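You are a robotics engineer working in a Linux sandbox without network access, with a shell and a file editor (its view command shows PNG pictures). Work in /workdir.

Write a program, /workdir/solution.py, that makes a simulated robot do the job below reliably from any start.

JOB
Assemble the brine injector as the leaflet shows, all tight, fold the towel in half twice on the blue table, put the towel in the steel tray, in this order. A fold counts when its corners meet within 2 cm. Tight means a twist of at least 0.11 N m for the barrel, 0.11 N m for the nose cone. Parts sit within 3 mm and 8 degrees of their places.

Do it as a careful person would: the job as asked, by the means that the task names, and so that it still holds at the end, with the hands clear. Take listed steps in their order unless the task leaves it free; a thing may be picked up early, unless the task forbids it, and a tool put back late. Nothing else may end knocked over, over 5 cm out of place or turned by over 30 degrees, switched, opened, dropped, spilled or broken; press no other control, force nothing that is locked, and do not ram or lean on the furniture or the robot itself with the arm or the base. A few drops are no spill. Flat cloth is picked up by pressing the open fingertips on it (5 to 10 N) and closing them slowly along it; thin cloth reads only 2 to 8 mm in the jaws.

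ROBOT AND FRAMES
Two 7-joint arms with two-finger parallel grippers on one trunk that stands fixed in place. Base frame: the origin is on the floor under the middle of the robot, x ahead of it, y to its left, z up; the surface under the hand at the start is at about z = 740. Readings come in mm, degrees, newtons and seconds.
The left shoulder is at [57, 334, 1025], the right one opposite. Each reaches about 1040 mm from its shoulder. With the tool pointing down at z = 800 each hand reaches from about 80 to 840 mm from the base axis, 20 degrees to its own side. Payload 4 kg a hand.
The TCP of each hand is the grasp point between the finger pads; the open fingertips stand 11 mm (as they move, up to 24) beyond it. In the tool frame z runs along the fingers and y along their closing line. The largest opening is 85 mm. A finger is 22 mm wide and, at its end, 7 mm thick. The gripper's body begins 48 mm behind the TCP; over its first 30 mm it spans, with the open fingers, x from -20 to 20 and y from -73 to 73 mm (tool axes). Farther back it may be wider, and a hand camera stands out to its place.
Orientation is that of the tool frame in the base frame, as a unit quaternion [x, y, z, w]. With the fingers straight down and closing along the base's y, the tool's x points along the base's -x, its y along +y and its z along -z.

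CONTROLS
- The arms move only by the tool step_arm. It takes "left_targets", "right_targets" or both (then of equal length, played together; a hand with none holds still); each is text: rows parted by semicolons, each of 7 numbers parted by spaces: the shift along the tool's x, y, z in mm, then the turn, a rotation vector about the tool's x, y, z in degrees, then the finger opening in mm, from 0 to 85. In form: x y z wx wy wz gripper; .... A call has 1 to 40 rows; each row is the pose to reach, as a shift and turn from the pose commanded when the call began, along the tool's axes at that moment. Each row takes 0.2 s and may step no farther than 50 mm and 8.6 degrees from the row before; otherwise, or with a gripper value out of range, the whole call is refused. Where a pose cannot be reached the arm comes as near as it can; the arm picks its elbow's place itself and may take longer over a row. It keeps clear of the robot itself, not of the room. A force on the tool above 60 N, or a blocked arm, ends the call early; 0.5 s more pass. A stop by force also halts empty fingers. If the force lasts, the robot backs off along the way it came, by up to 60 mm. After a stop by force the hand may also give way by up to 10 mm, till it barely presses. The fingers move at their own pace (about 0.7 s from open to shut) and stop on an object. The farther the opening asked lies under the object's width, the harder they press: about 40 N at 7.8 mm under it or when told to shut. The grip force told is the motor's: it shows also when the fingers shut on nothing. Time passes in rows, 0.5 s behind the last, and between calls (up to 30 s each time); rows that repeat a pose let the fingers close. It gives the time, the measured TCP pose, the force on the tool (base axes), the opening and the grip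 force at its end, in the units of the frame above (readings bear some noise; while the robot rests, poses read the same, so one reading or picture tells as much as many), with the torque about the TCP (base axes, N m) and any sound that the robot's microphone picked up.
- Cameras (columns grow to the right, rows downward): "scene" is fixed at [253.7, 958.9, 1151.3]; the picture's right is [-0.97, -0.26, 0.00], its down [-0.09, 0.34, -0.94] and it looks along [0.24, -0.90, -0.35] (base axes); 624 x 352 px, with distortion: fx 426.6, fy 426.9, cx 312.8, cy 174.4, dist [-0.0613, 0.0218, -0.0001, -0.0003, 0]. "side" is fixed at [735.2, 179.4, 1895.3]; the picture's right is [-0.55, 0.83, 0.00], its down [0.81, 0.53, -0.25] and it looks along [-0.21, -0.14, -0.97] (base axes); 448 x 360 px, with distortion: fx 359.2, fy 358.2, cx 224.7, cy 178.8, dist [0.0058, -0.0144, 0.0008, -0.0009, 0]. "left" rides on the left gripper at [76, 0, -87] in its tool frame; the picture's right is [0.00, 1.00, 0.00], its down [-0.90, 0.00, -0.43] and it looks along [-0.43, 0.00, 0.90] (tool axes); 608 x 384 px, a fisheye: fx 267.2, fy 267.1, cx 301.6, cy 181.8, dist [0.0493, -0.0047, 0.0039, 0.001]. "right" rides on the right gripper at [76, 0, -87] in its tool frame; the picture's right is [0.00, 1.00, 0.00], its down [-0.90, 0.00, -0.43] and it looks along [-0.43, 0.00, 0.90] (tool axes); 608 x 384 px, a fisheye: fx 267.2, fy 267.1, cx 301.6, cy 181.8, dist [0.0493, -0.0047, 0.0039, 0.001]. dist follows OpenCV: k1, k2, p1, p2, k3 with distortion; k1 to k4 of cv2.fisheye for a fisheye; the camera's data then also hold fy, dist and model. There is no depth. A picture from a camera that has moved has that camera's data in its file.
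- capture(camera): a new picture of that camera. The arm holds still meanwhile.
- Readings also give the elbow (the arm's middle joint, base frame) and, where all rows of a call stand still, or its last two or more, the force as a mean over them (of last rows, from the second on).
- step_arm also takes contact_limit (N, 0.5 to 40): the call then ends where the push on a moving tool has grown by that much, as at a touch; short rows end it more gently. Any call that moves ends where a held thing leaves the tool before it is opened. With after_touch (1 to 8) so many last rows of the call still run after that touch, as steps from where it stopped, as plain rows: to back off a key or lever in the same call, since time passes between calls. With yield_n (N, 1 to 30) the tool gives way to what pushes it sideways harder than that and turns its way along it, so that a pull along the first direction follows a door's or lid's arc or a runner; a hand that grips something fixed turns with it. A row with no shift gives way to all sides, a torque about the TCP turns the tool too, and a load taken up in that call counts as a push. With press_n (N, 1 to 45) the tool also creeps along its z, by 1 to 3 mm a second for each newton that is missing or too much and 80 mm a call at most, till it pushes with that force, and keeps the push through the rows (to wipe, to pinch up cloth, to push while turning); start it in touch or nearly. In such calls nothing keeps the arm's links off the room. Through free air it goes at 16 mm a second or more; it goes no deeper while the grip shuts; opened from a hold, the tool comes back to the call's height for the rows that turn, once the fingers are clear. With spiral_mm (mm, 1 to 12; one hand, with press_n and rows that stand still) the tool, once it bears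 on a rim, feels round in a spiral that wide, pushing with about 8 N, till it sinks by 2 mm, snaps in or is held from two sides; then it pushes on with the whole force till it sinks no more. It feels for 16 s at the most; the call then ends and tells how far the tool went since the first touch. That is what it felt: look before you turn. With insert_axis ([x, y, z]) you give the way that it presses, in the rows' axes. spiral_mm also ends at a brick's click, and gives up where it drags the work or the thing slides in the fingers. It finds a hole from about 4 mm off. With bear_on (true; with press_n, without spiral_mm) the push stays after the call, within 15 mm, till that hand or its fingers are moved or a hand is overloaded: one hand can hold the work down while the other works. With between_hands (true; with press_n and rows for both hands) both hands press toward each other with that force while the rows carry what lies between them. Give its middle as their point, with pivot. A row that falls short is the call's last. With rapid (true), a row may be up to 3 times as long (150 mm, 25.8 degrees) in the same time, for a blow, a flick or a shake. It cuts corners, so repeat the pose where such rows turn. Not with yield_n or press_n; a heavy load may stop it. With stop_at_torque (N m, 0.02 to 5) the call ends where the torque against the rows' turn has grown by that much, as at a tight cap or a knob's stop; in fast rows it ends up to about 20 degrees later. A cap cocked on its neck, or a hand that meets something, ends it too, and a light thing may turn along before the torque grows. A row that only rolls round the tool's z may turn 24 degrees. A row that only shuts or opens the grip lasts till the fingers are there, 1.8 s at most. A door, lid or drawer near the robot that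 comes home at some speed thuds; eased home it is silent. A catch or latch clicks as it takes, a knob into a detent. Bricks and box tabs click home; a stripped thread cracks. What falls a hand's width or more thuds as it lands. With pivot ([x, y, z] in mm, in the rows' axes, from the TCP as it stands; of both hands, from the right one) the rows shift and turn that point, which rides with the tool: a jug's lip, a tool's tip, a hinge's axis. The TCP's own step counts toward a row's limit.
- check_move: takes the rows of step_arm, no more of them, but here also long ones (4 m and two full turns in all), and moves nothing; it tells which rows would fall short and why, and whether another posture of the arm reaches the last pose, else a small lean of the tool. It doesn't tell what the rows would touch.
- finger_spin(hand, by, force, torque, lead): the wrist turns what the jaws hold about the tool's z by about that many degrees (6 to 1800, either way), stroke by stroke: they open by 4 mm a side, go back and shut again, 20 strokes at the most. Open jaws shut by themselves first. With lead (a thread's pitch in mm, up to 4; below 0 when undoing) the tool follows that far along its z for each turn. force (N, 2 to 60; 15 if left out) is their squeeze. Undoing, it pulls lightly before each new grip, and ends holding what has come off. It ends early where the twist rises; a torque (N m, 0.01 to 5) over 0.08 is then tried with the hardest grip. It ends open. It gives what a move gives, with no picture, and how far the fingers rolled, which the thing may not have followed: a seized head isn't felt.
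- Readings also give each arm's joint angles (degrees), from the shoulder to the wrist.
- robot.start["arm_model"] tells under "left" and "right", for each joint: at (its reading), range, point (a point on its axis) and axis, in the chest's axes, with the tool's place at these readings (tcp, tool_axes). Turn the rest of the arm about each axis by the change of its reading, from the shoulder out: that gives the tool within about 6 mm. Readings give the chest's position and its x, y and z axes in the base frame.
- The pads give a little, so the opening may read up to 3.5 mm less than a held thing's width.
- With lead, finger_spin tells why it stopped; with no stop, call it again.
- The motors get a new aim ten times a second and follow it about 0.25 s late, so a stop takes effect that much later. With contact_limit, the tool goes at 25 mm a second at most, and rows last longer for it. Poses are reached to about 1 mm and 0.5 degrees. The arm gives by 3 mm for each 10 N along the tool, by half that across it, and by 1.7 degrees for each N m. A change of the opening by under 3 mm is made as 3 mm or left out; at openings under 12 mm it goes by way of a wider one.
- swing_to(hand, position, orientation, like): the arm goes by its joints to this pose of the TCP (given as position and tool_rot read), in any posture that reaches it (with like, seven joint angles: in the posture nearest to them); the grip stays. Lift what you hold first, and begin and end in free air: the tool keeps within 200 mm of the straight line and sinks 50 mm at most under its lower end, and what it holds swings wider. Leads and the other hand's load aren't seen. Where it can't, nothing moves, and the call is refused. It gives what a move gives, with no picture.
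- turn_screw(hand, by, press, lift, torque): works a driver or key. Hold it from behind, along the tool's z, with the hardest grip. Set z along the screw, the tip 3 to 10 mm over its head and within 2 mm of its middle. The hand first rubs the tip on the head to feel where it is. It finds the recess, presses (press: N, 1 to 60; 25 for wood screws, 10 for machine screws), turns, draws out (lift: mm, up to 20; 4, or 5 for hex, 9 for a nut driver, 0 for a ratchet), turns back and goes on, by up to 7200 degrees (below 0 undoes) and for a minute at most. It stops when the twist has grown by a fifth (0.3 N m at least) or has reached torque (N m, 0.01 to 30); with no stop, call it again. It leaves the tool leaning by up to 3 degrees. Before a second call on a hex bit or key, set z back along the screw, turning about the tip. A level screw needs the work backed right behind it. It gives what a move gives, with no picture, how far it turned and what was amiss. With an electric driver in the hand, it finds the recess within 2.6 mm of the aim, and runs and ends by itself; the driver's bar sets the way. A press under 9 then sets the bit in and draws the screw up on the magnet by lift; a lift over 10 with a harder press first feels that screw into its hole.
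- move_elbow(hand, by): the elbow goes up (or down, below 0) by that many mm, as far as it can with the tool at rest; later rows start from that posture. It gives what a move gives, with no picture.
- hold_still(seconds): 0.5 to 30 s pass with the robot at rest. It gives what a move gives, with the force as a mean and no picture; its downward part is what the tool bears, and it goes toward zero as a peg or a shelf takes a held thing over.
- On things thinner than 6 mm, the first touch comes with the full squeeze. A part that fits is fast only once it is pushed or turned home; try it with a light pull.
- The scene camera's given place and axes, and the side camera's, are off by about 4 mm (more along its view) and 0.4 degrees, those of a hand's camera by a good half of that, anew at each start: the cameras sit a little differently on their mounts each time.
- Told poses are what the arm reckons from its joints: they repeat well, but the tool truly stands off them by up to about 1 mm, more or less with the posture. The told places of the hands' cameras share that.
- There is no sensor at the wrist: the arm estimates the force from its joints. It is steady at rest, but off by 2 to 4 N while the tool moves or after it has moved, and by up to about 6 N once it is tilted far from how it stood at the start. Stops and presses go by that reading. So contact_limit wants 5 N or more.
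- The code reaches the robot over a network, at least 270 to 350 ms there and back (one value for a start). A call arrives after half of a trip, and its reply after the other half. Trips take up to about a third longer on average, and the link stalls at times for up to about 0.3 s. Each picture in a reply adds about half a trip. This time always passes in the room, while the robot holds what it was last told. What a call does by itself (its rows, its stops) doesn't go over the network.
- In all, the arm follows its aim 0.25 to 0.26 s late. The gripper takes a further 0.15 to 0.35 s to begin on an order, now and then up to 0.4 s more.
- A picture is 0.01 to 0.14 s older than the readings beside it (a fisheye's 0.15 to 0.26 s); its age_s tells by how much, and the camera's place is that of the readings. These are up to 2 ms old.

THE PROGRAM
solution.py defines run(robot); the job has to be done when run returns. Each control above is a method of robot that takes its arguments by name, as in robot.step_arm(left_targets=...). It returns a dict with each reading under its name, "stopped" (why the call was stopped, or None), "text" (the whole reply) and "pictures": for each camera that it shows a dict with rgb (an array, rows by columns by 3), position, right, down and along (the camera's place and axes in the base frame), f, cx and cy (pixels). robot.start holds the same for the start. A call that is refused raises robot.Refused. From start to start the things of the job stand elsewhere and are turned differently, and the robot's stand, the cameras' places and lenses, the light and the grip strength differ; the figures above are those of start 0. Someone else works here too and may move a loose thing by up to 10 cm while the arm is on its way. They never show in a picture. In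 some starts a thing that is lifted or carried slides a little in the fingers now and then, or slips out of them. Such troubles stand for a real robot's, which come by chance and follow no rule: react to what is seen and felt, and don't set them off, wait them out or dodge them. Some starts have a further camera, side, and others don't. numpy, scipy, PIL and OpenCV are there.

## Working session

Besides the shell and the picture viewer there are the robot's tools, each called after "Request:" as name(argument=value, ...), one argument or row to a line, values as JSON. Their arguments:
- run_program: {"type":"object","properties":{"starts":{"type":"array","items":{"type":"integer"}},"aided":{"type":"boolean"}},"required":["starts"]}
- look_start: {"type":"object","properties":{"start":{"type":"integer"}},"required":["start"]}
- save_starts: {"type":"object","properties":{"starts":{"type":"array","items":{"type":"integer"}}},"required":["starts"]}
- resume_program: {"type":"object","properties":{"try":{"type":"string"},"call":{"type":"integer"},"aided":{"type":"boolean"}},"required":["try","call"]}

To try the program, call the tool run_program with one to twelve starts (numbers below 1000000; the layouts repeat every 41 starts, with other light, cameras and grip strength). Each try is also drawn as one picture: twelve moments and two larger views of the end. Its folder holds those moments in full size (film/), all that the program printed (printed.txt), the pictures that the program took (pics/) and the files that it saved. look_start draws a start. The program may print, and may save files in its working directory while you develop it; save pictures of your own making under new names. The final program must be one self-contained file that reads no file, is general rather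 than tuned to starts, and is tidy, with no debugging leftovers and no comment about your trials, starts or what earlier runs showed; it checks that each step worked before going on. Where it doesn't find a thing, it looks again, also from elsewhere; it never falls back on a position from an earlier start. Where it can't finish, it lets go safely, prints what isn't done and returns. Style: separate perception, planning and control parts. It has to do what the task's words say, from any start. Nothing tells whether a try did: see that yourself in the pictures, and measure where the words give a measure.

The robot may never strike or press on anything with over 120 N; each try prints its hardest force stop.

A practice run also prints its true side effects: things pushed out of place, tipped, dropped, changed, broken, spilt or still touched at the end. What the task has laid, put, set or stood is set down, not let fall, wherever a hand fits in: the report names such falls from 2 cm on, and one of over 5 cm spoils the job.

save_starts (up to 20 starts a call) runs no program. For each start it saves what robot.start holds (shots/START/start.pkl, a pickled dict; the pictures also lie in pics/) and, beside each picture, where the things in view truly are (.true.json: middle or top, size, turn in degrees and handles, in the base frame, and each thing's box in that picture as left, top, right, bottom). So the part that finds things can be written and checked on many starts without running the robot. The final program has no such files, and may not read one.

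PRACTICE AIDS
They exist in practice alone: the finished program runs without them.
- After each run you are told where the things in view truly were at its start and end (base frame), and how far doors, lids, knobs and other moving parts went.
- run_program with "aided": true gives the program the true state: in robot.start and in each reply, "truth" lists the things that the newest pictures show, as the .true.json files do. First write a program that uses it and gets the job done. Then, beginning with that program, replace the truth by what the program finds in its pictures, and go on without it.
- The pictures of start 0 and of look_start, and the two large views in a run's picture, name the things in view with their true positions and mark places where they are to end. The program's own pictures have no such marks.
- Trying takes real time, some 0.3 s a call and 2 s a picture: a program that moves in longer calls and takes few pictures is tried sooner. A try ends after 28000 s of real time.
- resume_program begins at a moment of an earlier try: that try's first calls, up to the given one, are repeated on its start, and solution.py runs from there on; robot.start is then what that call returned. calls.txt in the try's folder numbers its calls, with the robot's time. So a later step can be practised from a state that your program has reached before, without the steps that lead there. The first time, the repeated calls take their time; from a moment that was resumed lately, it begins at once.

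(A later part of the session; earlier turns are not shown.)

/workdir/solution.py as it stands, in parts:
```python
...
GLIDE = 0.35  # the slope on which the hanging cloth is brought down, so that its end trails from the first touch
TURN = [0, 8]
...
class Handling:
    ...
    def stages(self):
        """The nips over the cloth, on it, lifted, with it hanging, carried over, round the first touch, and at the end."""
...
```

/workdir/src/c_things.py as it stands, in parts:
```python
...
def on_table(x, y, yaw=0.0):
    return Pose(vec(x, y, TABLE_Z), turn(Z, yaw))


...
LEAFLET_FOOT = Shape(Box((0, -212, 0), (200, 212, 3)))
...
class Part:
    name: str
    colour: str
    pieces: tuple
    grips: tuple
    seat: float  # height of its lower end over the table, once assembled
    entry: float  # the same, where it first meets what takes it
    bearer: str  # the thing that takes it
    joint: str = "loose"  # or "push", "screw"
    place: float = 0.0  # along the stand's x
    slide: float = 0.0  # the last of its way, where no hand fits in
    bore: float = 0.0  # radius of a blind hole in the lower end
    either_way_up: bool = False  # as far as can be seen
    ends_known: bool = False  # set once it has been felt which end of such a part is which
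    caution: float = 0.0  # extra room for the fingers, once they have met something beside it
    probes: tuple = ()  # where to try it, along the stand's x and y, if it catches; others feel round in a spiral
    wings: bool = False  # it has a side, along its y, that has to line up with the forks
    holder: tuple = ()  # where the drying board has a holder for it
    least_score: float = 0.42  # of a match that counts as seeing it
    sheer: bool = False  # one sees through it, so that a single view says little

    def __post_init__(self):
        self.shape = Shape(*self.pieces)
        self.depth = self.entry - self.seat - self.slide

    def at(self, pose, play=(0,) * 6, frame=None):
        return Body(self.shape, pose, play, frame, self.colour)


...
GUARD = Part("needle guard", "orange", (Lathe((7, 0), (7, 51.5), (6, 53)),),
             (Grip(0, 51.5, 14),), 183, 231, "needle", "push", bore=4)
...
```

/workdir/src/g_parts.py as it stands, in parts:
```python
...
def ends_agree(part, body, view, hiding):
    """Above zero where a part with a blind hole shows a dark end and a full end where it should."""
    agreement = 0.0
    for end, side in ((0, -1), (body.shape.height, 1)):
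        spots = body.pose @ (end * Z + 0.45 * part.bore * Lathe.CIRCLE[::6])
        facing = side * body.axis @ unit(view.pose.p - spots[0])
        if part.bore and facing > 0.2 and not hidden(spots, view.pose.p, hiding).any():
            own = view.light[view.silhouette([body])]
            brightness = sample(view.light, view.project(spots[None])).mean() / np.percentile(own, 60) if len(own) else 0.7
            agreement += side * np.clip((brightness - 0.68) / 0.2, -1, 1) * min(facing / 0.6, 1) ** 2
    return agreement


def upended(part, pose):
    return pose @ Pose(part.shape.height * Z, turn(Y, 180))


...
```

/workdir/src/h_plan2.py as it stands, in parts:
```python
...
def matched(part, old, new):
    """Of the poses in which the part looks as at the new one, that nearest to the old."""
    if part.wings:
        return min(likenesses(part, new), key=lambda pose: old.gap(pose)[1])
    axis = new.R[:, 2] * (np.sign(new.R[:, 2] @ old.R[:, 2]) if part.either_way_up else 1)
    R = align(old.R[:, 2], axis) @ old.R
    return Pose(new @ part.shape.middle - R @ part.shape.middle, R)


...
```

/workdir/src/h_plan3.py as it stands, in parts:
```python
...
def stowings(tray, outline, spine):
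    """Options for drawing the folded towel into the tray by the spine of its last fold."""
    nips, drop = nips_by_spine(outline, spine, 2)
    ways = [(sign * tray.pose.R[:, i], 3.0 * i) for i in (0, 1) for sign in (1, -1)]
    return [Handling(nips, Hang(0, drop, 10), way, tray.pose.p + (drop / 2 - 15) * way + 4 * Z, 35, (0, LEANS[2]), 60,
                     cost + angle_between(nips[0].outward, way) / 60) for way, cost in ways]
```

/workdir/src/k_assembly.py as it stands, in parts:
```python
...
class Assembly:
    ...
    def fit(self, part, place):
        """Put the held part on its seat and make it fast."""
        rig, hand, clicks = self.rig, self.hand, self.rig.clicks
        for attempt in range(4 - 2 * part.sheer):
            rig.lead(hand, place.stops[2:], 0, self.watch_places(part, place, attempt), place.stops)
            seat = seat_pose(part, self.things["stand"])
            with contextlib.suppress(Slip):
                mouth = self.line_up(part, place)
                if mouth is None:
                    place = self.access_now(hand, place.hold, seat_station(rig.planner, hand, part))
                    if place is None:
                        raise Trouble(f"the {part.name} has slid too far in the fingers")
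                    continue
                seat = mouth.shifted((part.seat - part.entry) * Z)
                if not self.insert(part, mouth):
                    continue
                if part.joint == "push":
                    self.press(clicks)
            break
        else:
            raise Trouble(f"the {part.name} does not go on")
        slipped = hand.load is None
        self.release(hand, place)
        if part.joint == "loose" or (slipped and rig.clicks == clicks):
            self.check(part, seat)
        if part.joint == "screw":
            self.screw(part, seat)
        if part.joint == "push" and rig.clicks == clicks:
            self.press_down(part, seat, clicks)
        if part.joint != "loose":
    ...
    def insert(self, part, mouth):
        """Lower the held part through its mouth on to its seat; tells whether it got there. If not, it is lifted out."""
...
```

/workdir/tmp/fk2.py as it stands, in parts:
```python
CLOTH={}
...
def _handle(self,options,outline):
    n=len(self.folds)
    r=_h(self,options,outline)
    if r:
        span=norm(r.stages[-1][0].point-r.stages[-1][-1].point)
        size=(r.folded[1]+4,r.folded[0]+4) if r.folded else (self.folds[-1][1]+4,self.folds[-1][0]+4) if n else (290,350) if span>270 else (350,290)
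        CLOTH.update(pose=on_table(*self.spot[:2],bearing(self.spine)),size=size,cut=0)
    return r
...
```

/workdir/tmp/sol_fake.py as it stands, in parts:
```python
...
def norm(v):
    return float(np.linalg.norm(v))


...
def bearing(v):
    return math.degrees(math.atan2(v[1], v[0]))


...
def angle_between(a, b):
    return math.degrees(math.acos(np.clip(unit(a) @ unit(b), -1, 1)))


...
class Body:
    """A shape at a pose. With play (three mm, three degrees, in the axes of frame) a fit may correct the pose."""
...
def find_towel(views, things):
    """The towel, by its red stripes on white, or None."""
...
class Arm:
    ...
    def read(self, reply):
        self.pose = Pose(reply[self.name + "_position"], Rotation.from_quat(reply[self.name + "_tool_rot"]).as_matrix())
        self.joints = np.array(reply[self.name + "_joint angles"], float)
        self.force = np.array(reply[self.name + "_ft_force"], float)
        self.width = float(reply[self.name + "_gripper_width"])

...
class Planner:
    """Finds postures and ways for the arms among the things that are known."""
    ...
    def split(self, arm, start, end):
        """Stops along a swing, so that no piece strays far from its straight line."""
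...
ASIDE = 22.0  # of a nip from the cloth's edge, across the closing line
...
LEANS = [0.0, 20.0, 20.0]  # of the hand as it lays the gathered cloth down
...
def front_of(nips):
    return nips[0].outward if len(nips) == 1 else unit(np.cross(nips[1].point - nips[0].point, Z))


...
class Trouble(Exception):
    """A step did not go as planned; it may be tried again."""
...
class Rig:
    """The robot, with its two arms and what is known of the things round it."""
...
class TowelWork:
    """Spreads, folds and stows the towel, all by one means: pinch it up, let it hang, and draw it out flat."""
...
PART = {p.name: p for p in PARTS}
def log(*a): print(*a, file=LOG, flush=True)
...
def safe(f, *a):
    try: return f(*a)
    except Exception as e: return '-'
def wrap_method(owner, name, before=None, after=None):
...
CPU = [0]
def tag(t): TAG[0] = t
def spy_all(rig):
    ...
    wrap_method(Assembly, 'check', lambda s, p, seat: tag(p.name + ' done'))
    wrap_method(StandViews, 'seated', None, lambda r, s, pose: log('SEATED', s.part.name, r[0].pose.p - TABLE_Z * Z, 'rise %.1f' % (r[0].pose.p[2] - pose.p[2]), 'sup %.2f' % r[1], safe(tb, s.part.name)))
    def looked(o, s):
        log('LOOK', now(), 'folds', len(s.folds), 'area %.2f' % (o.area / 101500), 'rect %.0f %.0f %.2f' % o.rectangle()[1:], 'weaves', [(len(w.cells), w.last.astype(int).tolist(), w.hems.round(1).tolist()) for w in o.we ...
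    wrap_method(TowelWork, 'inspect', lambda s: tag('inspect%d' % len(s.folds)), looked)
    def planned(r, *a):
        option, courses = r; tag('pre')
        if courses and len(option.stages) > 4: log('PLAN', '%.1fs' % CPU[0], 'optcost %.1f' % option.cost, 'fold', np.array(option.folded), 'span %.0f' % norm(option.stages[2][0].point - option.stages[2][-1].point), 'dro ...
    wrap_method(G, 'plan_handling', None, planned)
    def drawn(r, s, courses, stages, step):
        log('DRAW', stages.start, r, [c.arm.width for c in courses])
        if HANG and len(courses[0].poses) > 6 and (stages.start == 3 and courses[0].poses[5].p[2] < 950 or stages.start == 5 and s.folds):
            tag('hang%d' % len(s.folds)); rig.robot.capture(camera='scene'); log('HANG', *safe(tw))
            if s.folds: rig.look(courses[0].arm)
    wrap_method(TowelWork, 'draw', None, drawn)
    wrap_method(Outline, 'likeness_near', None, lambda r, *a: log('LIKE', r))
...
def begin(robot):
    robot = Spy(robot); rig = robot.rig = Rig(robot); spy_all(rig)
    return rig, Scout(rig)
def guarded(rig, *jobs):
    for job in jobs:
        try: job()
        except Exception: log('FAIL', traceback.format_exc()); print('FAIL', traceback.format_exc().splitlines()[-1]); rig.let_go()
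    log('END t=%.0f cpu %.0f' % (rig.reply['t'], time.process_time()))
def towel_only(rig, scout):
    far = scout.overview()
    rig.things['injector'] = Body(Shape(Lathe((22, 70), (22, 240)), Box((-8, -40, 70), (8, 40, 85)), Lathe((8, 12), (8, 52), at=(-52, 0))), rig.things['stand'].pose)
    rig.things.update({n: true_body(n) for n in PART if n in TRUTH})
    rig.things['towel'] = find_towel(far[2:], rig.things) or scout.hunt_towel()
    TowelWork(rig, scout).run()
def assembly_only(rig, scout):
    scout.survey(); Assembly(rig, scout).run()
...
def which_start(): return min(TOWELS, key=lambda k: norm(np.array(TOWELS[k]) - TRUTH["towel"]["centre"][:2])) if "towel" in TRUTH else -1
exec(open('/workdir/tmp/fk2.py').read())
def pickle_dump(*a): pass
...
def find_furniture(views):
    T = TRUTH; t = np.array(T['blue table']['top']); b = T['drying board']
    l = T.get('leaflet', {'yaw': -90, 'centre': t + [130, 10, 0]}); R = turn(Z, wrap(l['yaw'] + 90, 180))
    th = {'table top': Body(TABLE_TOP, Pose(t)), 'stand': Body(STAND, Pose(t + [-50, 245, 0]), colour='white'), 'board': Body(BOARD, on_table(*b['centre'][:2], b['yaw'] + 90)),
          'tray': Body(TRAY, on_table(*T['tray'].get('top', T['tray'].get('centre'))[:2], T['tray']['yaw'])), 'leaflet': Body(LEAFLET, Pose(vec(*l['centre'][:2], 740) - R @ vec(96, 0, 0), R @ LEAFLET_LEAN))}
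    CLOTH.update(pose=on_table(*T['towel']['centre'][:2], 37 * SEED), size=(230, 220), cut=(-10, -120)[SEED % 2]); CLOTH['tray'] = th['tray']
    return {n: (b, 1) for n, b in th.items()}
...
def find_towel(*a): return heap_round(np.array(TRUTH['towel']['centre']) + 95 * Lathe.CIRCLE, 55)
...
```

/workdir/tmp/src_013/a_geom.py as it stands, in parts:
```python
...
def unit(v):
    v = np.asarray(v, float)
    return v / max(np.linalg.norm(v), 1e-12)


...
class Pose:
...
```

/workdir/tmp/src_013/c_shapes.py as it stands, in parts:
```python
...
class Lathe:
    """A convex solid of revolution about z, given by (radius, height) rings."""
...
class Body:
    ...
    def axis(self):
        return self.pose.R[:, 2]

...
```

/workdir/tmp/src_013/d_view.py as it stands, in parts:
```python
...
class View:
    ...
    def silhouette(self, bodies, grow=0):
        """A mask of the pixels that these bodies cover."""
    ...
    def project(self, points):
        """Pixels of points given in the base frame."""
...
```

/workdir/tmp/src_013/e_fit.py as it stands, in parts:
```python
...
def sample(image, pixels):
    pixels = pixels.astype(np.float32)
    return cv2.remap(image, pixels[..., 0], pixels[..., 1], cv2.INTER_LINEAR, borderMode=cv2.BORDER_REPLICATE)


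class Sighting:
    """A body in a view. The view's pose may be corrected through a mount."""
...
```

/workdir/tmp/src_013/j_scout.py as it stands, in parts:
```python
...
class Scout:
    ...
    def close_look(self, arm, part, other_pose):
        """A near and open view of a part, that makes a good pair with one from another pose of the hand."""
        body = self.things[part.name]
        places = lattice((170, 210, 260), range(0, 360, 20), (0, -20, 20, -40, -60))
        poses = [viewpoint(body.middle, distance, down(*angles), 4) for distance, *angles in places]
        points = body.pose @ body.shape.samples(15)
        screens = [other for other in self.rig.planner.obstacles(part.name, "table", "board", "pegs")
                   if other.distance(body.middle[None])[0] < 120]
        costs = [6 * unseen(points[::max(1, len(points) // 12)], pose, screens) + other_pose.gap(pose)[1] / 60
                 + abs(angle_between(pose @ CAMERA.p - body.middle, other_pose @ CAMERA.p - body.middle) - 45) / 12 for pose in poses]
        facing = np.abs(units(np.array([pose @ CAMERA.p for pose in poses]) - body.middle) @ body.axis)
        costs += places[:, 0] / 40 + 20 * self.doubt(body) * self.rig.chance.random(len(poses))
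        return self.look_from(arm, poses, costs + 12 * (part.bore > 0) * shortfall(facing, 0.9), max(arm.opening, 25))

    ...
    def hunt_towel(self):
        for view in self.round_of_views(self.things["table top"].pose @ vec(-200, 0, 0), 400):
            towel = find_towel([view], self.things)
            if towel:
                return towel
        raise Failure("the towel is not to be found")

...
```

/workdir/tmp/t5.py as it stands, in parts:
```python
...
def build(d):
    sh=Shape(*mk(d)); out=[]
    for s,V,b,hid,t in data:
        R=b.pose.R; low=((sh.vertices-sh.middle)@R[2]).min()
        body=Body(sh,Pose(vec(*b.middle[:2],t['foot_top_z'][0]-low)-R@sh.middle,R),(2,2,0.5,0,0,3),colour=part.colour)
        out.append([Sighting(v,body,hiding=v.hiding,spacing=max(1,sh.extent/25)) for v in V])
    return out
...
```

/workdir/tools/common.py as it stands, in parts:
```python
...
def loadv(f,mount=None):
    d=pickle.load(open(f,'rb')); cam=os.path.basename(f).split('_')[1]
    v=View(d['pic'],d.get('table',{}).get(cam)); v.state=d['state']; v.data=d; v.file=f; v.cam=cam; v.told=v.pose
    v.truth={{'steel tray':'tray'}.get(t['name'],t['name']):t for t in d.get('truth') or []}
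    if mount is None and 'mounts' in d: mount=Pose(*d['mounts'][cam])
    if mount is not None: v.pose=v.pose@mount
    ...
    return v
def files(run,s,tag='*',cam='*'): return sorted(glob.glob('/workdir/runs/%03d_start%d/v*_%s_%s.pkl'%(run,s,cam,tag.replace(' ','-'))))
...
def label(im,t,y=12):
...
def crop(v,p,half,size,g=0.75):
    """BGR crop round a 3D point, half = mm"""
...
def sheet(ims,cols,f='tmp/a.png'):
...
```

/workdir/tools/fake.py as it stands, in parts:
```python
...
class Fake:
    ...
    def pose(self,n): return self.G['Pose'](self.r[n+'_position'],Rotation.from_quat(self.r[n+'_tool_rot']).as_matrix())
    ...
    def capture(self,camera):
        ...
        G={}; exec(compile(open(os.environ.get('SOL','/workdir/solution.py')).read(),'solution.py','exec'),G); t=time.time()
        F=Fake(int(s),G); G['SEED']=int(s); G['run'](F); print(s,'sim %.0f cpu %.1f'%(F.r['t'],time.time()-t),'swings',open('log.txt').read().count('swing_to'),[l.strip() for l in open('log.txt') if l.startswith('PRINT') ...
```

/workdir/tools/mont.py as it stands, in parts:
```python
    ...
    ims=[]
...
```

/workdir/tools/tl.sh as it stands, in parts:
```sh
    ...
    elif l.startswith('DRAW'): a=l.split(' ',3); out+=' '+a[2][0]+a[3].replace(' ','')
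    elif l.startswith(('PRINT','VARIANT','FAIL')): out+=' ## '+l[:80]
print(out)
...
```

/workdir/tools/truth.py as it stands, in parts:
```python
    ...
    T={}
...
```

View /workdir/tmp/a.png

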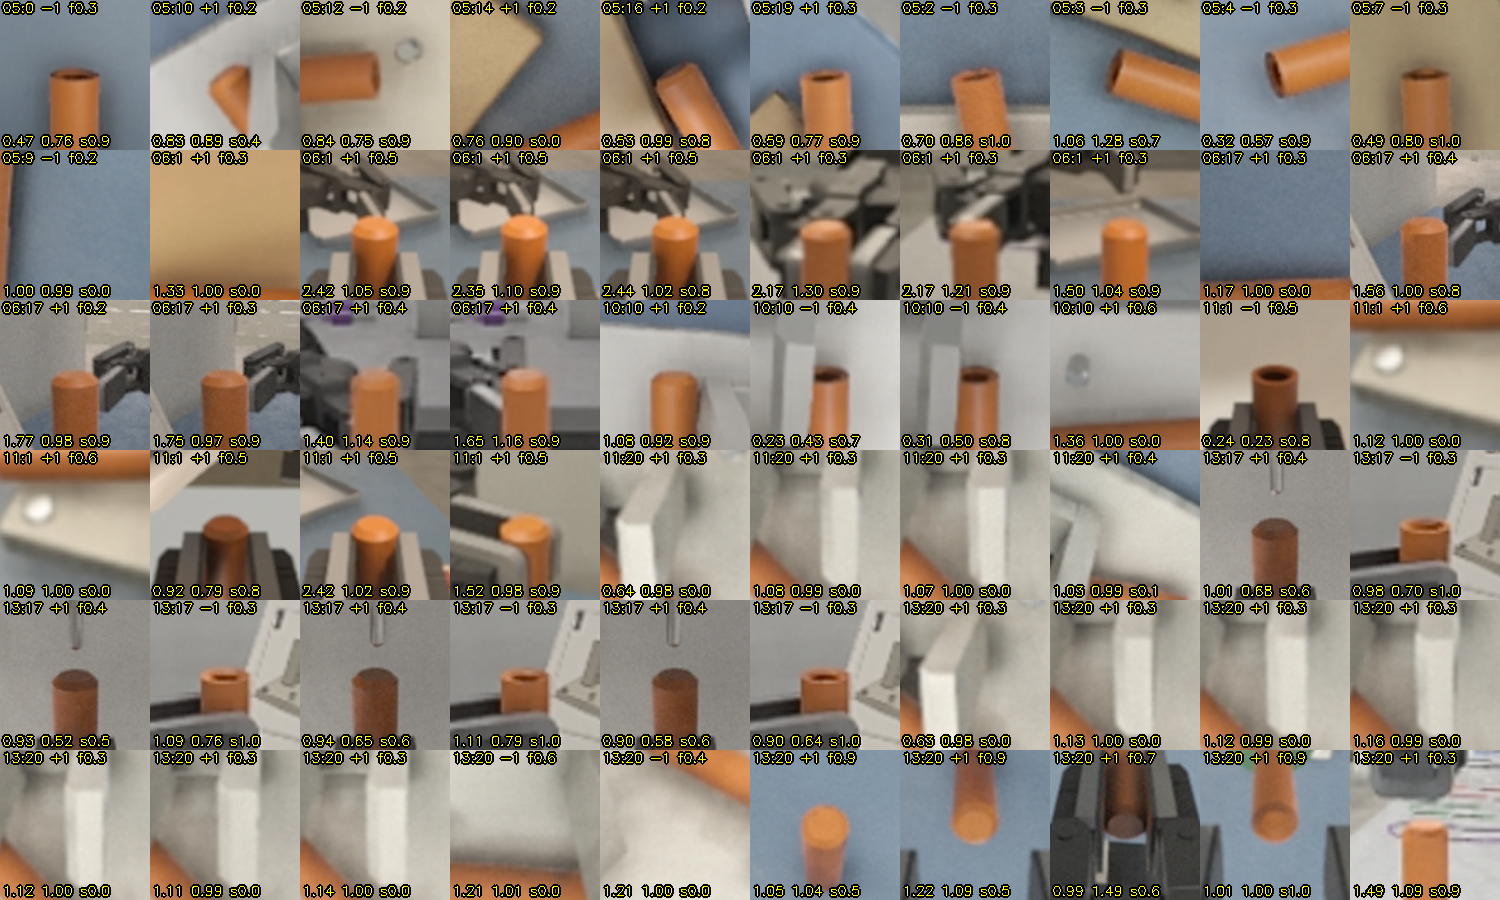

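```bash
cd /workdir && rm -f tmp/a.png && grep -n "===== needle guard" -A16 runs/013_start17/log.txt | cut -c1-260 | grep -v step_arm | head -14; cat > tmp/ea3.py <<'EOF'
import sys; sys.path.insert(0,'tools')
from common import *
ims=[]
for s in (17,20):
  for f in files(13,s,'needle guard look'):
    v=loadv(f); th=v.data['things']
    if 'needle guard' not in th: continue
    body=GUARD.at(Pose(*th['needle guard']),(3,3,0.5,1,1,3)); sup=fit([Sighting(v,body,hiding=v.hiding,spacing=1.5)],(4,3,2,1.5))
    im=crop(v,body.middle,45,260); label(im,'%d %s'%(s,os.path.basename(f)[:4]))
    for end,side in ((0,-1),(body.shape.height,1)):
        spots=body.pose@(end*Z+0.45*4*Lathe.CIRCLE[::6]); facing=side*body.axis@unit(v.pose.p-spots[0])
        if facing>0.2:
            own=v.light[v.silhouette([body])]; c=sample(v.light,v.project(spots[None])).mean(); b=c/np.percentile(own,60)
            label(im,'%+d f%.2f b%.2f s%.1f'%(side,facing,b,sup),250)
    ims.append(im)
sheet(ims,6)
EOF
python tmp/ea3.py
```

```text
383:===== needle guard seat t=740
384-STEP cpu 0.4 left needle guard seat (0, 90) hold [-19.6   0.   32.8] costs [2.5 1.6 1. ] open 27.0 27.0 pick z [ 0. -0. -1.] place z [ 0.7 -0.7  0. ]
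385-  #269 check right hand would fall short: row 25, 26 (row 25: joint 4 at its end (1 is at the shoulder); short by 20.0 mm and 176.0 degrees; another posture of the arm reaches the last pose)
386-  #270 check right hand would fall short: row 25, 26 (row 25: joint 4 at its end (1 is at the shoulder); short by 20.0 mm and 176.0 degrees; another posture of the arm reaches the last pose)
387-  #271 swing_to t=747.3 r [ 398.6  168.6 1049.8] F[ 1.2 -0.5  0.3] w85.2   q73  dq 0
388-  #272 swing_to t=750.1 r [ 382.8   52.  1006.6] F[ 0.3 -0.2  0.9] w85.2   q36  dq 2
389-  #273 swing_to t=752.9 r [ 470.1 -126.8 1060.7] F[ 0.6 -0.5 -0.3] w85.2   q36  dq 3
391-  #276 v059_left_needle-guard-look.pkl
393-  #279 v060_left_needle-guard-look.pkl
394-SEEN needle guard [586.3 234.9 747. ] [-0.6  0.8 -0. ] scores 0.91 0.94 truth [586.0, 235.0, 747.0] t89 y-143 z[737.0, 756.0]
399-TAKEN width 12.8
```

View /workdir/tmp/a.png

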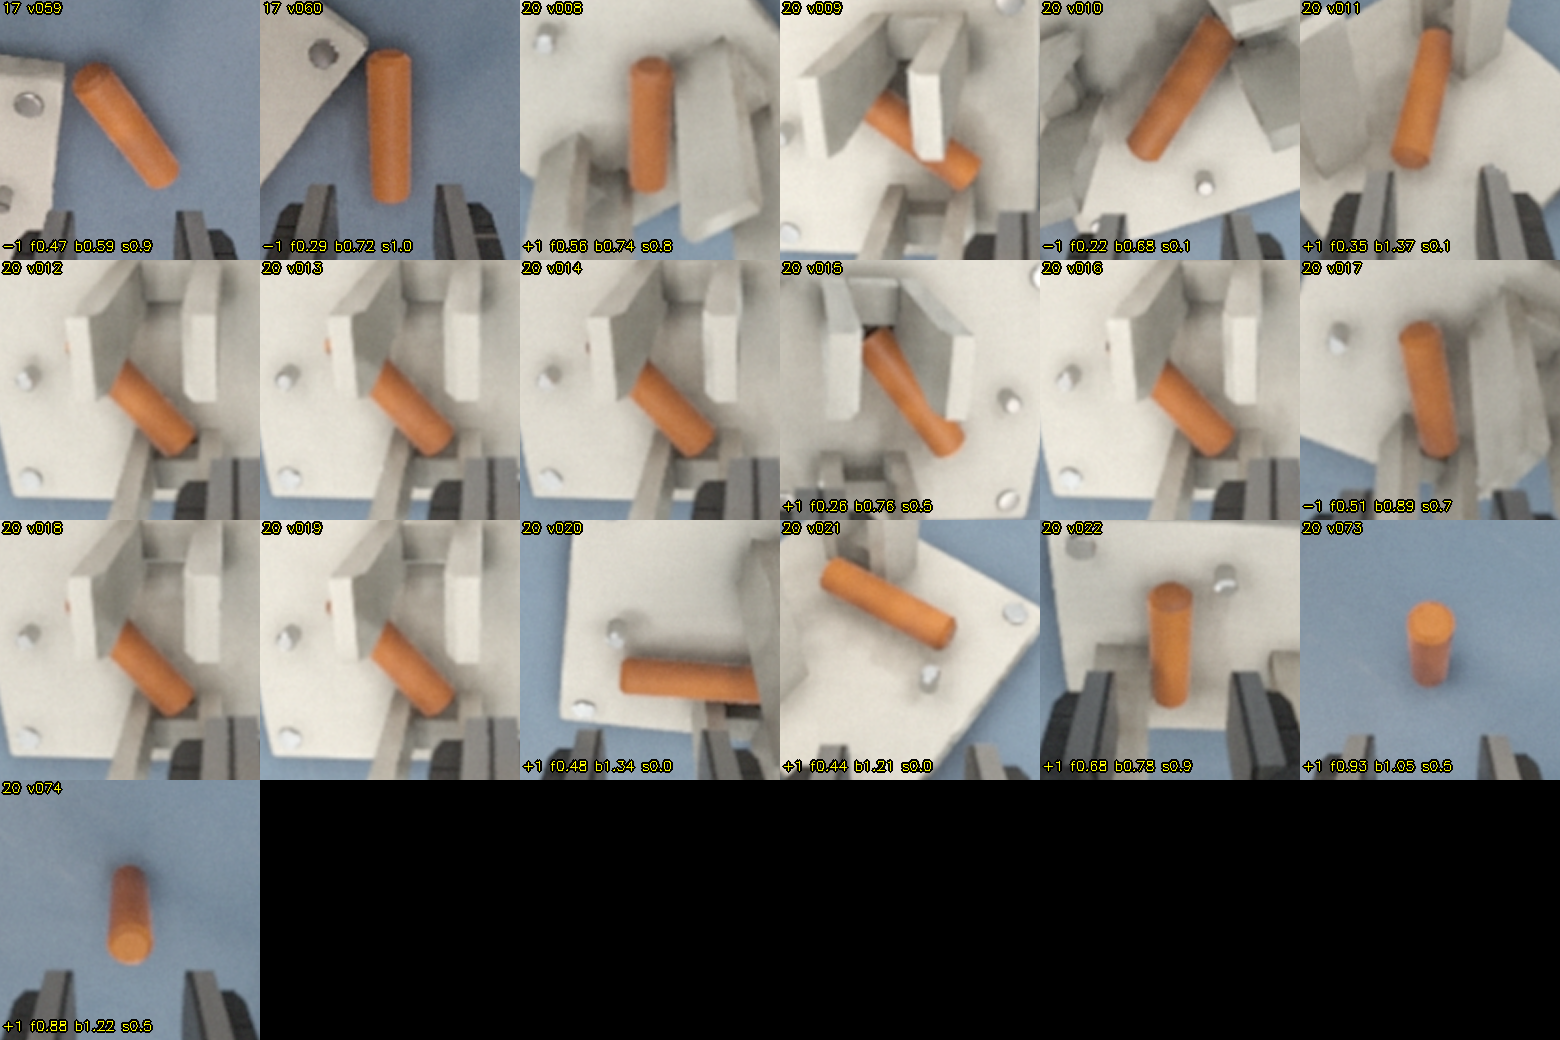

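```bash
cd /workdir && cat > tools/sub.py <<'EOF'
def sub(p,a,b):
    p='/workdir/'+p; s=open(p).read(); assert s.count(a)==1,(p,a,s.count(a)); open(p,'w').write(s.replace(a,b))
EOF
python - <<'EOF'
import sys; sys.path.insert(0,'tools')
from sub import sub
sub('src/g_parts.py','np.clip((brightness - 0.68) / 0.2, -1, 1)','np.clip((brightness - max(0.8 - 0.8 * facing, 0.45)) / 0.15, -1, 1)')
sub('src/j_scout.py','costs + 12 * (part.bore > 0)','costs + 30 * (part.bore > 0)')
sub('src/h_plan2.py','if part.either_way_up else 1)\n    R = align','if part.either_way_up or part.ends_known else 1)\n    R = align')
sub('src/c_things.py','ends_known: bool = False  # set once it has been felt which end of such a part is which','ends_known: bool = False  # set once it has been felt which end is which')
sub('src/k_assembly.py','for attempt in range(4 - 2 * part.sheer):','for attempt in range(2 if part.sheer or part.bore else 4):')
sub('src/k_assembly.py','''        else:
            raise Trouble(f"the {part.name} does not go on")''','''        else:
            if part.bore and mouth:
                part.ends_known, hand.load = True, part.at(upended(part, hand.load.pose))
            raise Trouble(f"the {part.name} does not go on")''')
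EOF
cat > exp/e11.py <<'EOF'
class TimeUp(BaseException): pass
def cap_time(rig, limit):
    old = Rig.call
    def call(self, *a, **k):
        if self.reply['t'] > limit: raise TimeUp()
        return old(self, *a, **k)
    Rig.call = call
# ASIDE, smooth0, smooth2, lean2, glide
VARIANTS = {2: (18, None, 0.5, 0, 0.35), 5: (18, None, None, 20, 0.35), 7: (18, None, 0.25, 0, 0.35), 12: (22, None, 0.5, 0, 0.35),
            16: (18, 0.5, 0.5, 0, 0.35), 19: (18, 0.5, 0.0, 0, 0.35), 4: (18, None, 0.0, 0, 0.35), 8: (15, None, None, 35, 0.35),
            11: (18, 0.25, 0.5, 0, 0.35), 22: (18, None, 0.5, 0, 0.25)}
def run(robot):
    global HANG, ASIDE, GLIDE
    rig, scout = begin(robot); s = which_start(); log('START', s, time.time())
    try:
        if s in VARIANTS:
            HANG = True; cap_time(rig, 560); v = VARIANTS[s]; log('VARIANT', v)
            ASIDE, TowelWork.SMOOTH[0], TowelWork.SMOOTH[2], LEANS[2], GLIDE = v
            if v[1] is not None: TURN[:] = 8, 0
            guarded(rig, lambda: towel_only(rig, scout))
        else:
            cap_time(rig, 1130)
            guarded(rig, lambda: assembly_only(rig, scout))
    except TimeUp:
        log('TIMEUP'); print('time up')
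EOF
python - <<'EOF'
import sys; sys.path.insert(0,'tools')
from sub import sub
s=open('exp/e8.py').read()
old=s[s.index("        if courses and len(option.stages) > 4"):s.index("    wrap_method(G, 'plan_handling'")]
sub('exp/e8.py',old,"""        if courses: log('PLAN', '%.1fs' % CPU[0], 'optcost %.1f' % option.cost, 'fold', np.array(option.folded), 'span %.0f' % (-norm(option.nips[0].point - option.nips[1].point) if option.hang.slack else option.hang.span), 'drop %.0f' % option.hang.drop, 'lean %.0f' % option.leans[0], 'front %.0f way %.0f' % (bearing(front_of(option.nips)), bearing(option.way)), [(c.arm.name, round(float(c.cost), 1), c.poses[1].p.round().tolist(), round(angle_between(c.poses[1].R[:, 2], -Z))) for c in courses], 'nips', [n.point[:2].round().tolist() for n in option.nips])
""")
old=s[s.index("        if HANG and len"):s.index("    wrap_method(TowelWork, 'draw'")]
sub('exp/e8.py',old,"""        if HANG and stages.start == 3 and stages.stop == 5 and courses[0].poses[5].p[2] < 950:
            tag('hang%d' % len(s.folds)); rig.robot.capture(camera='scene'); log('HANG', *safe(tw))
    wrap_method(TowelWork, 'tauten', None, lambda r, s, o, c: log('TAUT', r, '%.0f' % o.hang.span))
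    wrap_method(Outline, 'corners', None, lambda r, s: log('CORNERS', [(round(float(t), 2), p[:2].round().tolist()) for t, p, _ in r[:4]]))
""")
sub('exp/e8.py',"""    rig.things['towel'] = find_towel(far[2:], rig.things) or scout.hunt_towel()
""","""    rig.things['towel'] = find_towel(far[2:], rig.things) or scout.hunt_towel()
    obstacles = Planner.obstacles; Planner.obstacles = lambda self, *a: obstacles(self, *a, *(n for n in PART if n != 'plunger'))
""")
sub('tools/tl.sh',"    elif l.startswith(('PRINT'","    elif l.startswith('TAUT'): out+=' taut'+l.split()[2]\n    elif l.startswith(('PRINT'")
sub('tmp/fk2.py',"""        span=norm(r.stages[-1][0].point-r.stages[-1][-1].point)
""","""        span=r.hang.span
""")
sub('tmp/fk3.py',"""    CLOTH.update(pose=on_table(*T['towel']""","""    th["leaflet's foot"] = Body(LEAFLET_FOOT, Pose(th['leaflet'].pose.p, R))
    CLOTH.update(pose=on_table(*T['towel']""")
EOF
cat > tmp/fk4.py <<'EOF'
def run(robot):
    rig, scout = begin(robot)
    guarded(rig, lambda: towel_only(rig, scout))
EOF
tools/build.sh exp/e8.py exp/which.py tmp/fk3.py tmp/fk4.py; cp solution.py tmp/sol_fake.py; cat tools/par.sh; time SOL=/workdir/tmp/sol_fake.py tools/par.sh tools/fake.py 2 5 7 12
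```

```text
3234 solution.py
#!/bin/bash
# par.sh script starts... : run on two cores
S=$1; shift; export OMP_NUM_THREADS=1 OPENBLAS_NUM_THREADS=1
printf '%s\n' "$@" | xargs -P2 -n1 python $S
At the towel: the hands can't get at the towel
At the towel: the hands can't get at the towel
At the towel: the hands can't get at the towel
At the towel: the hands can't get at the towel
At the towel: the hands can't get at the towel
At the towel: the hands can't get at the towel
At the towel: the hands can't get at the towel
At the towel: the hands can't get at the towel
At the towel: the hands can't get at the towel
At the towel: the hands can't get at the towel
At the towel: the hands can't get at the towel
At the towel: the hands can't get at the towel
At the towel: the hands can't get at the towel
At the towel: the hands can't get at the towel
At the towel: the hands can't get at the towel
At the towel: the hands can't get at the towel
At the towel: the hands can't get at the towel
At the towel: the hands can't get at the towel
At the towel: the hands can't get at the towel
At the towel: the hands can't get at the towel
At the towel: the hands can't get at the towel
FAIL Failure: the towel could not be folded and stowed
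5 sim 217 cpu 16.5 swings 0 ["PRINT At the towel: the hands can't get at the towel", "PRINT At the towel: the hands can't get at the towel", "PRINT At the towel: the hands can't get at the towel", "PRINT At the towel: the hands can't get at the towel", "PRINT At the towel: the hands can't get at the towel", "PRINT At the towel: the hands can't get at the towel", "PRINT At the towel: the hands can't get at the towel", "PRINT At the towel: the hands can't get at the towel", "PRINT At the towel: the hands can't get at the towel", "PRINT At the towel: the hands can't get at the towel", "PRINT At the towel: the hands can't get at the towel", "PRINT At the towel: the hands can't get at the towel", "PRINT At the towel: the hands can't get at the towel", "PRINT At the towel: the hands can't get at the towel", "PRINT At the towel: the hands can't get at the towel", "PRINT At the towel: the hands can't get at the towel", "PRINT At the towel: the hands can't get at the towel", "PRINT At the towel: the hands can't get at the towel", "PRINT At the towel: the hands can't get at the towel", "PRINT At the towel: the hands can't get at the towel", "PRINT At the towel: the hands can't get at the towel", 'Failure: the towel could not be folded and stowed', 'PRINT FAIL Failure: the towel could not be folded and stowed']
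At the towel: the hands can't get at the towel
At the towel: the hands can't get at the towel
At the towel: the hands can't get at the towel
At the towel: the hands can't get at the towel
At the towel: the hands can't get at the towel
At the towel: the hands can't get at the towel
At the towel: the hands can't get at the towel
At the towel: the hands can't get at the towel
At the towel: the hands can't get at the towel
At the towel: the hands can't get at the towel
At the towel: the hands can't get at the towel
At the towel: the hands can't get at the towel
At the towel: the hands can't get at the towel
At the towel: the hands can't get at the towel
At the towel: the hands can't get at the towel
At the towel: the hands can't get at the towel
At the towel: the hands can't get at the towel
At the towel: the hands can't get at the towel
At the towel: the hands can't get at the towel
At the towel: the hands can't get at the towel
At the towel: the hands can't get at the towel
FAIL Failure: the towel could not be folded and stowed
2 sim 238 cpu 17.0 swings 0 ["PRINT At the towel: the hands can't get at the towel", "PRINT At the towel: the hands can't get at the towel", "PRINT At the towel: the hands can't get at the towel", "PRINT At the towel: the hands can't get at the towel", "PRINT At the towel: the hands can't get at the towel", "PRINT At the towel: the hands can't get at the towel", "PRINT At the towel: the hands can't get at the towel", "PRINT At the towel: the hands can't get at the towel", "PRINT At the towel: the hands can't get at the towel", "PRINT At the towel: the hands can't get at the towel", "PRINT At the towel: the hands can't get at the towel", "PRINT At the towel: the hands can't get at the towel", "PRINT At the towel: the hands can't get at the towel", "PRINT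 At the towel: the hands can't get at the towel", "PRINT At the towel: the hands can't get at the towel", "PRINT At the towel: the hands can't get at the towel", "PRINT At the towel: the hands can't get at the towel", "PRINT At the towel: the hands can't get at the towel", "PRINT At the towel: the hands can't get at the towel", "PRINT At the towel: the hands can't get at the towel", "PRINT At the towel: the hands can't get at the towel", 'Failure: the towel could not be folded and stowed', 'PRINT FAIL Failure: the towel could not be folded and stowed']
At the towel: the hands can't get at the towel
At the towel: the hands can't get at the towel
At the towel: the hands can't get at the towel
At the towel: the hands can't get at the towel
At the towel: the hands can't get at the towel
At the towel: the hands can't get at the towel
At the towel: the hands can't get at the towel
At the towel: the hands can't get at the towel
At the towel: the hands can't get at the towel
At the towel: the hands can't get at the towel
At the towel: the hands can't get at the towel
At the towel: the hands can't get at the towel
At the towel: the hands can't get at the towel
At the towel: the hands can't get at the towel
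At the towel: the hands can't get at the towel
At the towel: the hands can't get at the towel
At the towel: the hands can't get at the towel
At the towel: the hands can't get at the towel
At the towel: the hands can't get at the towel
At the towel: the hands can't get at the towel
At the towel: the hands can't get at the towel
FAIL Failure: the towel could not be folded and stowed
7 sim 245 cpu 15.8 swings 0 ["PRINT At the towel: the hands can't get at the towel", "PRINT At the towel: the hands can't get at the towel", "PRINT At the towel: the hands can't get at the towel", "PRINT At the towel: the hands can't get at the towel", "PRINT At the towel: the hands can't get at the towel", "PRINT At the towel: the hands can't get at the towel", "PRINT At the towel: the hands can't get at the towel", "PRINT At the towel: the hands can't get at the towel", "PRINT At the towel: the hands can't get at the towel", "PRINT At the towel: the hands can't get at the towel", "PRINT At the towel: the hands can't get at the towel", "PRINT At the towel: the hands can't get at the towel", "PRINT At the towel: the hands can't get at the towel", "PRINT At the towel: the hands can't get at the towel", "PRINT At the towel: the hands can't get at the towel", "PRINT At the towel: the hands can't get at the towel", "PRINT At the towel: the hands can't get at the towel", "PRINT At the towel: the hands can't get at the towel", "PRINT At the towel: the hands can't get at the towel", "PRINT At the towel: the hands can't get at the towel", "PRINT At the towel: the hands can't get at the towel", 'Failure: the towel could not be folded and stowed', 'PRINT FAIL Failure: the towel could not be folded and stowed']
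At the towel: the hands can't get at the towel
At the towel: the hands can't get at the towel
At the towel: the hands can't get at the towel
At the towel: the hands can't get at the towel
At the towel: the hands can't get at the towel
At the towel: the hands can't get at the towel
At the towel: the hands can't get at the towel
At the towel: the hands can't get at the towel
At the towel: the hands can't get at the towel
At the towel: the hands can't get at the towel
At the towel: the hands can't get at the towel
At the towel: the hands can't get at the towel
At the towel: the hands can't get at the towel
At the towel: the hands can't get at the towel
At the towel: the hands can't get at the towel
At the towel: the hands can't get at the towel
At the towel: the hands can't get at the towel
At the towel: the hands can't get at the towel
At the towel: the hands can't get at the towel
At the towel: the hands can't get at the towel
At the towel: the hands can't get at the towel
FAIL Failure: the towel could not be folded and stowed
12 sim 304 cpu 17.5 swings 0 ["PRINT At the towel: the hands can't get at the towel", "PRINT At the towel: the hands can't get at the towel", "PRINT At the towel: the hands can't get at the towel", "PRINT At the towel: the hands can't get at the towel", "PRINT At the towel: the hands can't get at the towel", "PRINT At the towel: the hands can't get at the towel", "PRINT At the towel: the hands can't get at the towel", "PRINT At the towel: the hands can't get at the towel", "PRINT At the towel: the hands can't get at the towel", "PRINT At the towel: the hands can't get at the towel", "PRINT At the towel: the hands can't get at the towel", "PRINT At the towel: the hands can't get at the towel", "PRINT At the towel: the hands can't get at the towel", "PRINT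 At the towel: the hands can't get at the towel", "PRINT At the towel: the hands can't get at the towel", "PRINT At the towel: the hands can't get at the towel", "PRINT At the towel: the hands can't get at the towel", "PRINT At the towel: the hands can't get at the towel", "PRINT At the towel: the hands can't get at the towel", "PRINT At the towel: the hands can't get at the towel", "PRINT At the towel: the hands can't get at the towel", 'Failure: the towel could not be folded and stowed', 'PRINT FAIL Failure: the towel could not be folded and stowed']
real	0m35.222s
user	1m6.308s
sys	0m0.790s
```

```bash
cd /workdir && sed -i 's/(drop \/ 2 - 15) \* way + 4 \* Z/(drop \/ 2 - 15) * way + 8 * Z/' src/h_plan3.py && sed -i "s/,\[l.strip() for l in open('log.txt') if/,{l.strip() for l in open('log.txt') if/; s/and 'raise' not in l\],flush/and 'raise' not in l},flush/" tools/fake.py && cat > tools/dry.sh <<'EOF'
#!/bin/bash
# dry.sh EXTRA STARTS... : dry run on the kinematic stand-in
cd /workdir; X=$1; shift; [ "$X" = - ] && X=
tools/build.sh exp/e8.py exp/which.py tmp/fk3.py $X >/dev/null; cp solution.py tmp/sol_fake.py
SOL=/workdir/tmp/sol_fake.py tools/par.sh tools/fake.py "$@" 2>&1 | grep -v "^At the\|^FAIL\|^The " | cut -c1-400
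EOF
chmod +x tools/dry.sh; tools/dry.sh tmp/fk4.py 2 5 7 12; grep -h "PLAN\|TAUT\|CORN\|SPYERR" tmp/fake/{2,5,7}/log.txt | cut -c1-250
```

```text
5 sim 144 cpu 7.0 swings 0 set()
2 sim 131 cpu 7.5 swings 0 set()
7 sim 134 cpu 6.3 swings 0 set()
12 sim 139 cpu 7.9 swings 0 set()
CORNERS [(0.91, [599.0, -234.0]), (0.17, [655.0, -36.0]), (0.14, [412.0, -184.0])]
PLAN 0.1s optcost 42.4 fold [] span 0 drop 403 lean 0 front 119 way 90 [('right', 0.4, [581.0, -202.0, 764.0], 0)] nips [[581.0, -202.0]]
CORNERS [(0.91, [607.0, -283.0]), (0.89, [606.0, 64.0]), (0.16, [351.0, 64.0]), (0.16, [349.0, -285.0])]
PLAN 1.7s optcost 4.7 fold [290. 175.] span 253 drop 159 lean 0 front 90 way 0 [('right', 0.6, [592.0, -110.0, 764.0], 0), ('left', 0.5, [338.0, -110.0, 764.0], 0)] nips [[592.0, -110.0], [338.0, -110.0]]
PLAN 0.2s optcost 0.3 fold [175. 145.] span 138 drop 110 lean 0 front -90 way -90 [('left', 1.3, [450.0, -99.0, 766.0], 14), ('right', 0.3, [594.0, -99.0, 764.0], 0)] nips [[455.0, -99.0], [594.0, -99.0]]
PLAN 0.1s optcost 0.2 fold [] span 0 drop 63 lean 0 front -90 way -103 [('right', 2.6, [488.0, -140.0, 764.0], 0)] nips [[488.0, -140.0]]
CORNERS [(0.89, [571.0, -53.0]), (0.18, [482.0, -59.0]), (0.14, [583.0, -144.0])]
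PLAN 0.1s optcost 37.8 fold [] span 0 drop 403 lean 0 front -129 way 90 [('right', 1.0, [549.0, -81.0, 764.0], 0)] nips [[549.0, -81.0]]
CORNERS [(0.89, [502.0, 6.0]), (0.74, [495.0, -336.0]), (0.2, [428.0, 8.0]), (0.17, [380.0, 6.0])]
PLAN 0.3s optcost 10.8 fold [290. 175.] span 253 drop 159 lean 0 front 90 way 90 [('right', 1.5, [485.0, -166.0, 764.0], 0), ('left', 0.7, [232.0, -166.0, 764.0], 0)] nips [[485.0, -166.0], [232.0, -166.0]]
PLAN 1.5s optcost 1.5 fold [175. 145.] span 138 drop 110 lean 0 front -0 way 30 [('right', 3.0, [405.0, -157.0, 767.0], 26), ('left', 0.7, [406.0, -7.0, 764.0], 0)] nips [[405.0, -146.0], [406.0, -7.0]]
PLAN 0.1s optcost 0.6 fold [] span 0 drop 64 lean 0 front 30 way 69 [('right', 2.3, [450.0, -131.0, 764.0], 0)] nips [[450.0, -131.0]]
CORNERS [(0.92, [502.0, 149.0]), (0.17, [482.0, 58.0]), (0.15, [592.0, 134.0])]
PLAN 0.1s optcost 39.4 fold [] span 0 drop 403 lean 0 front -56 way -60 [('left', 1.5, [517.0, 115.0, 766.0], 14)] nips [[522.0, 119.0]]
CORNERS [(0.82, [595.0, 236.0]), (0.7, [504.0, -171.0]), (0.17, [734.0, -48.0]), (0.17, [495.0, 217.0])]
PLAN 0.3s optcost 8.0 fold [290. 175.] span 253 drop 159 lean 0 front -60 way 0 [('right', 1.4, [427.0, -23.0, 766.0], 14), ('left', 0.3, [651.0, 106.0, 764.0], 0)] nips [[432.0, -20.0], [651.0, 106.0]]
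PLAN 1.1s optcost 0.6 fold [175. 145.] span 138 drop 110 lean 0 front -90 way -90 [('left', 2.7, [501.0, 25.0, 767.0], 26), ('right', 1.9, [645.0, 25.0, 766.0], 14)] nips [[511.0, 25.0], [650.0, 25.0]]
PLAN 0.1s optcost 0.4 fold [] span 0 drop 63 lean 0 front -90 way -115 [('right', 2.3, [550.0, -40.0, 764.0], 0)] nips [[550.0, -40.0]]
```

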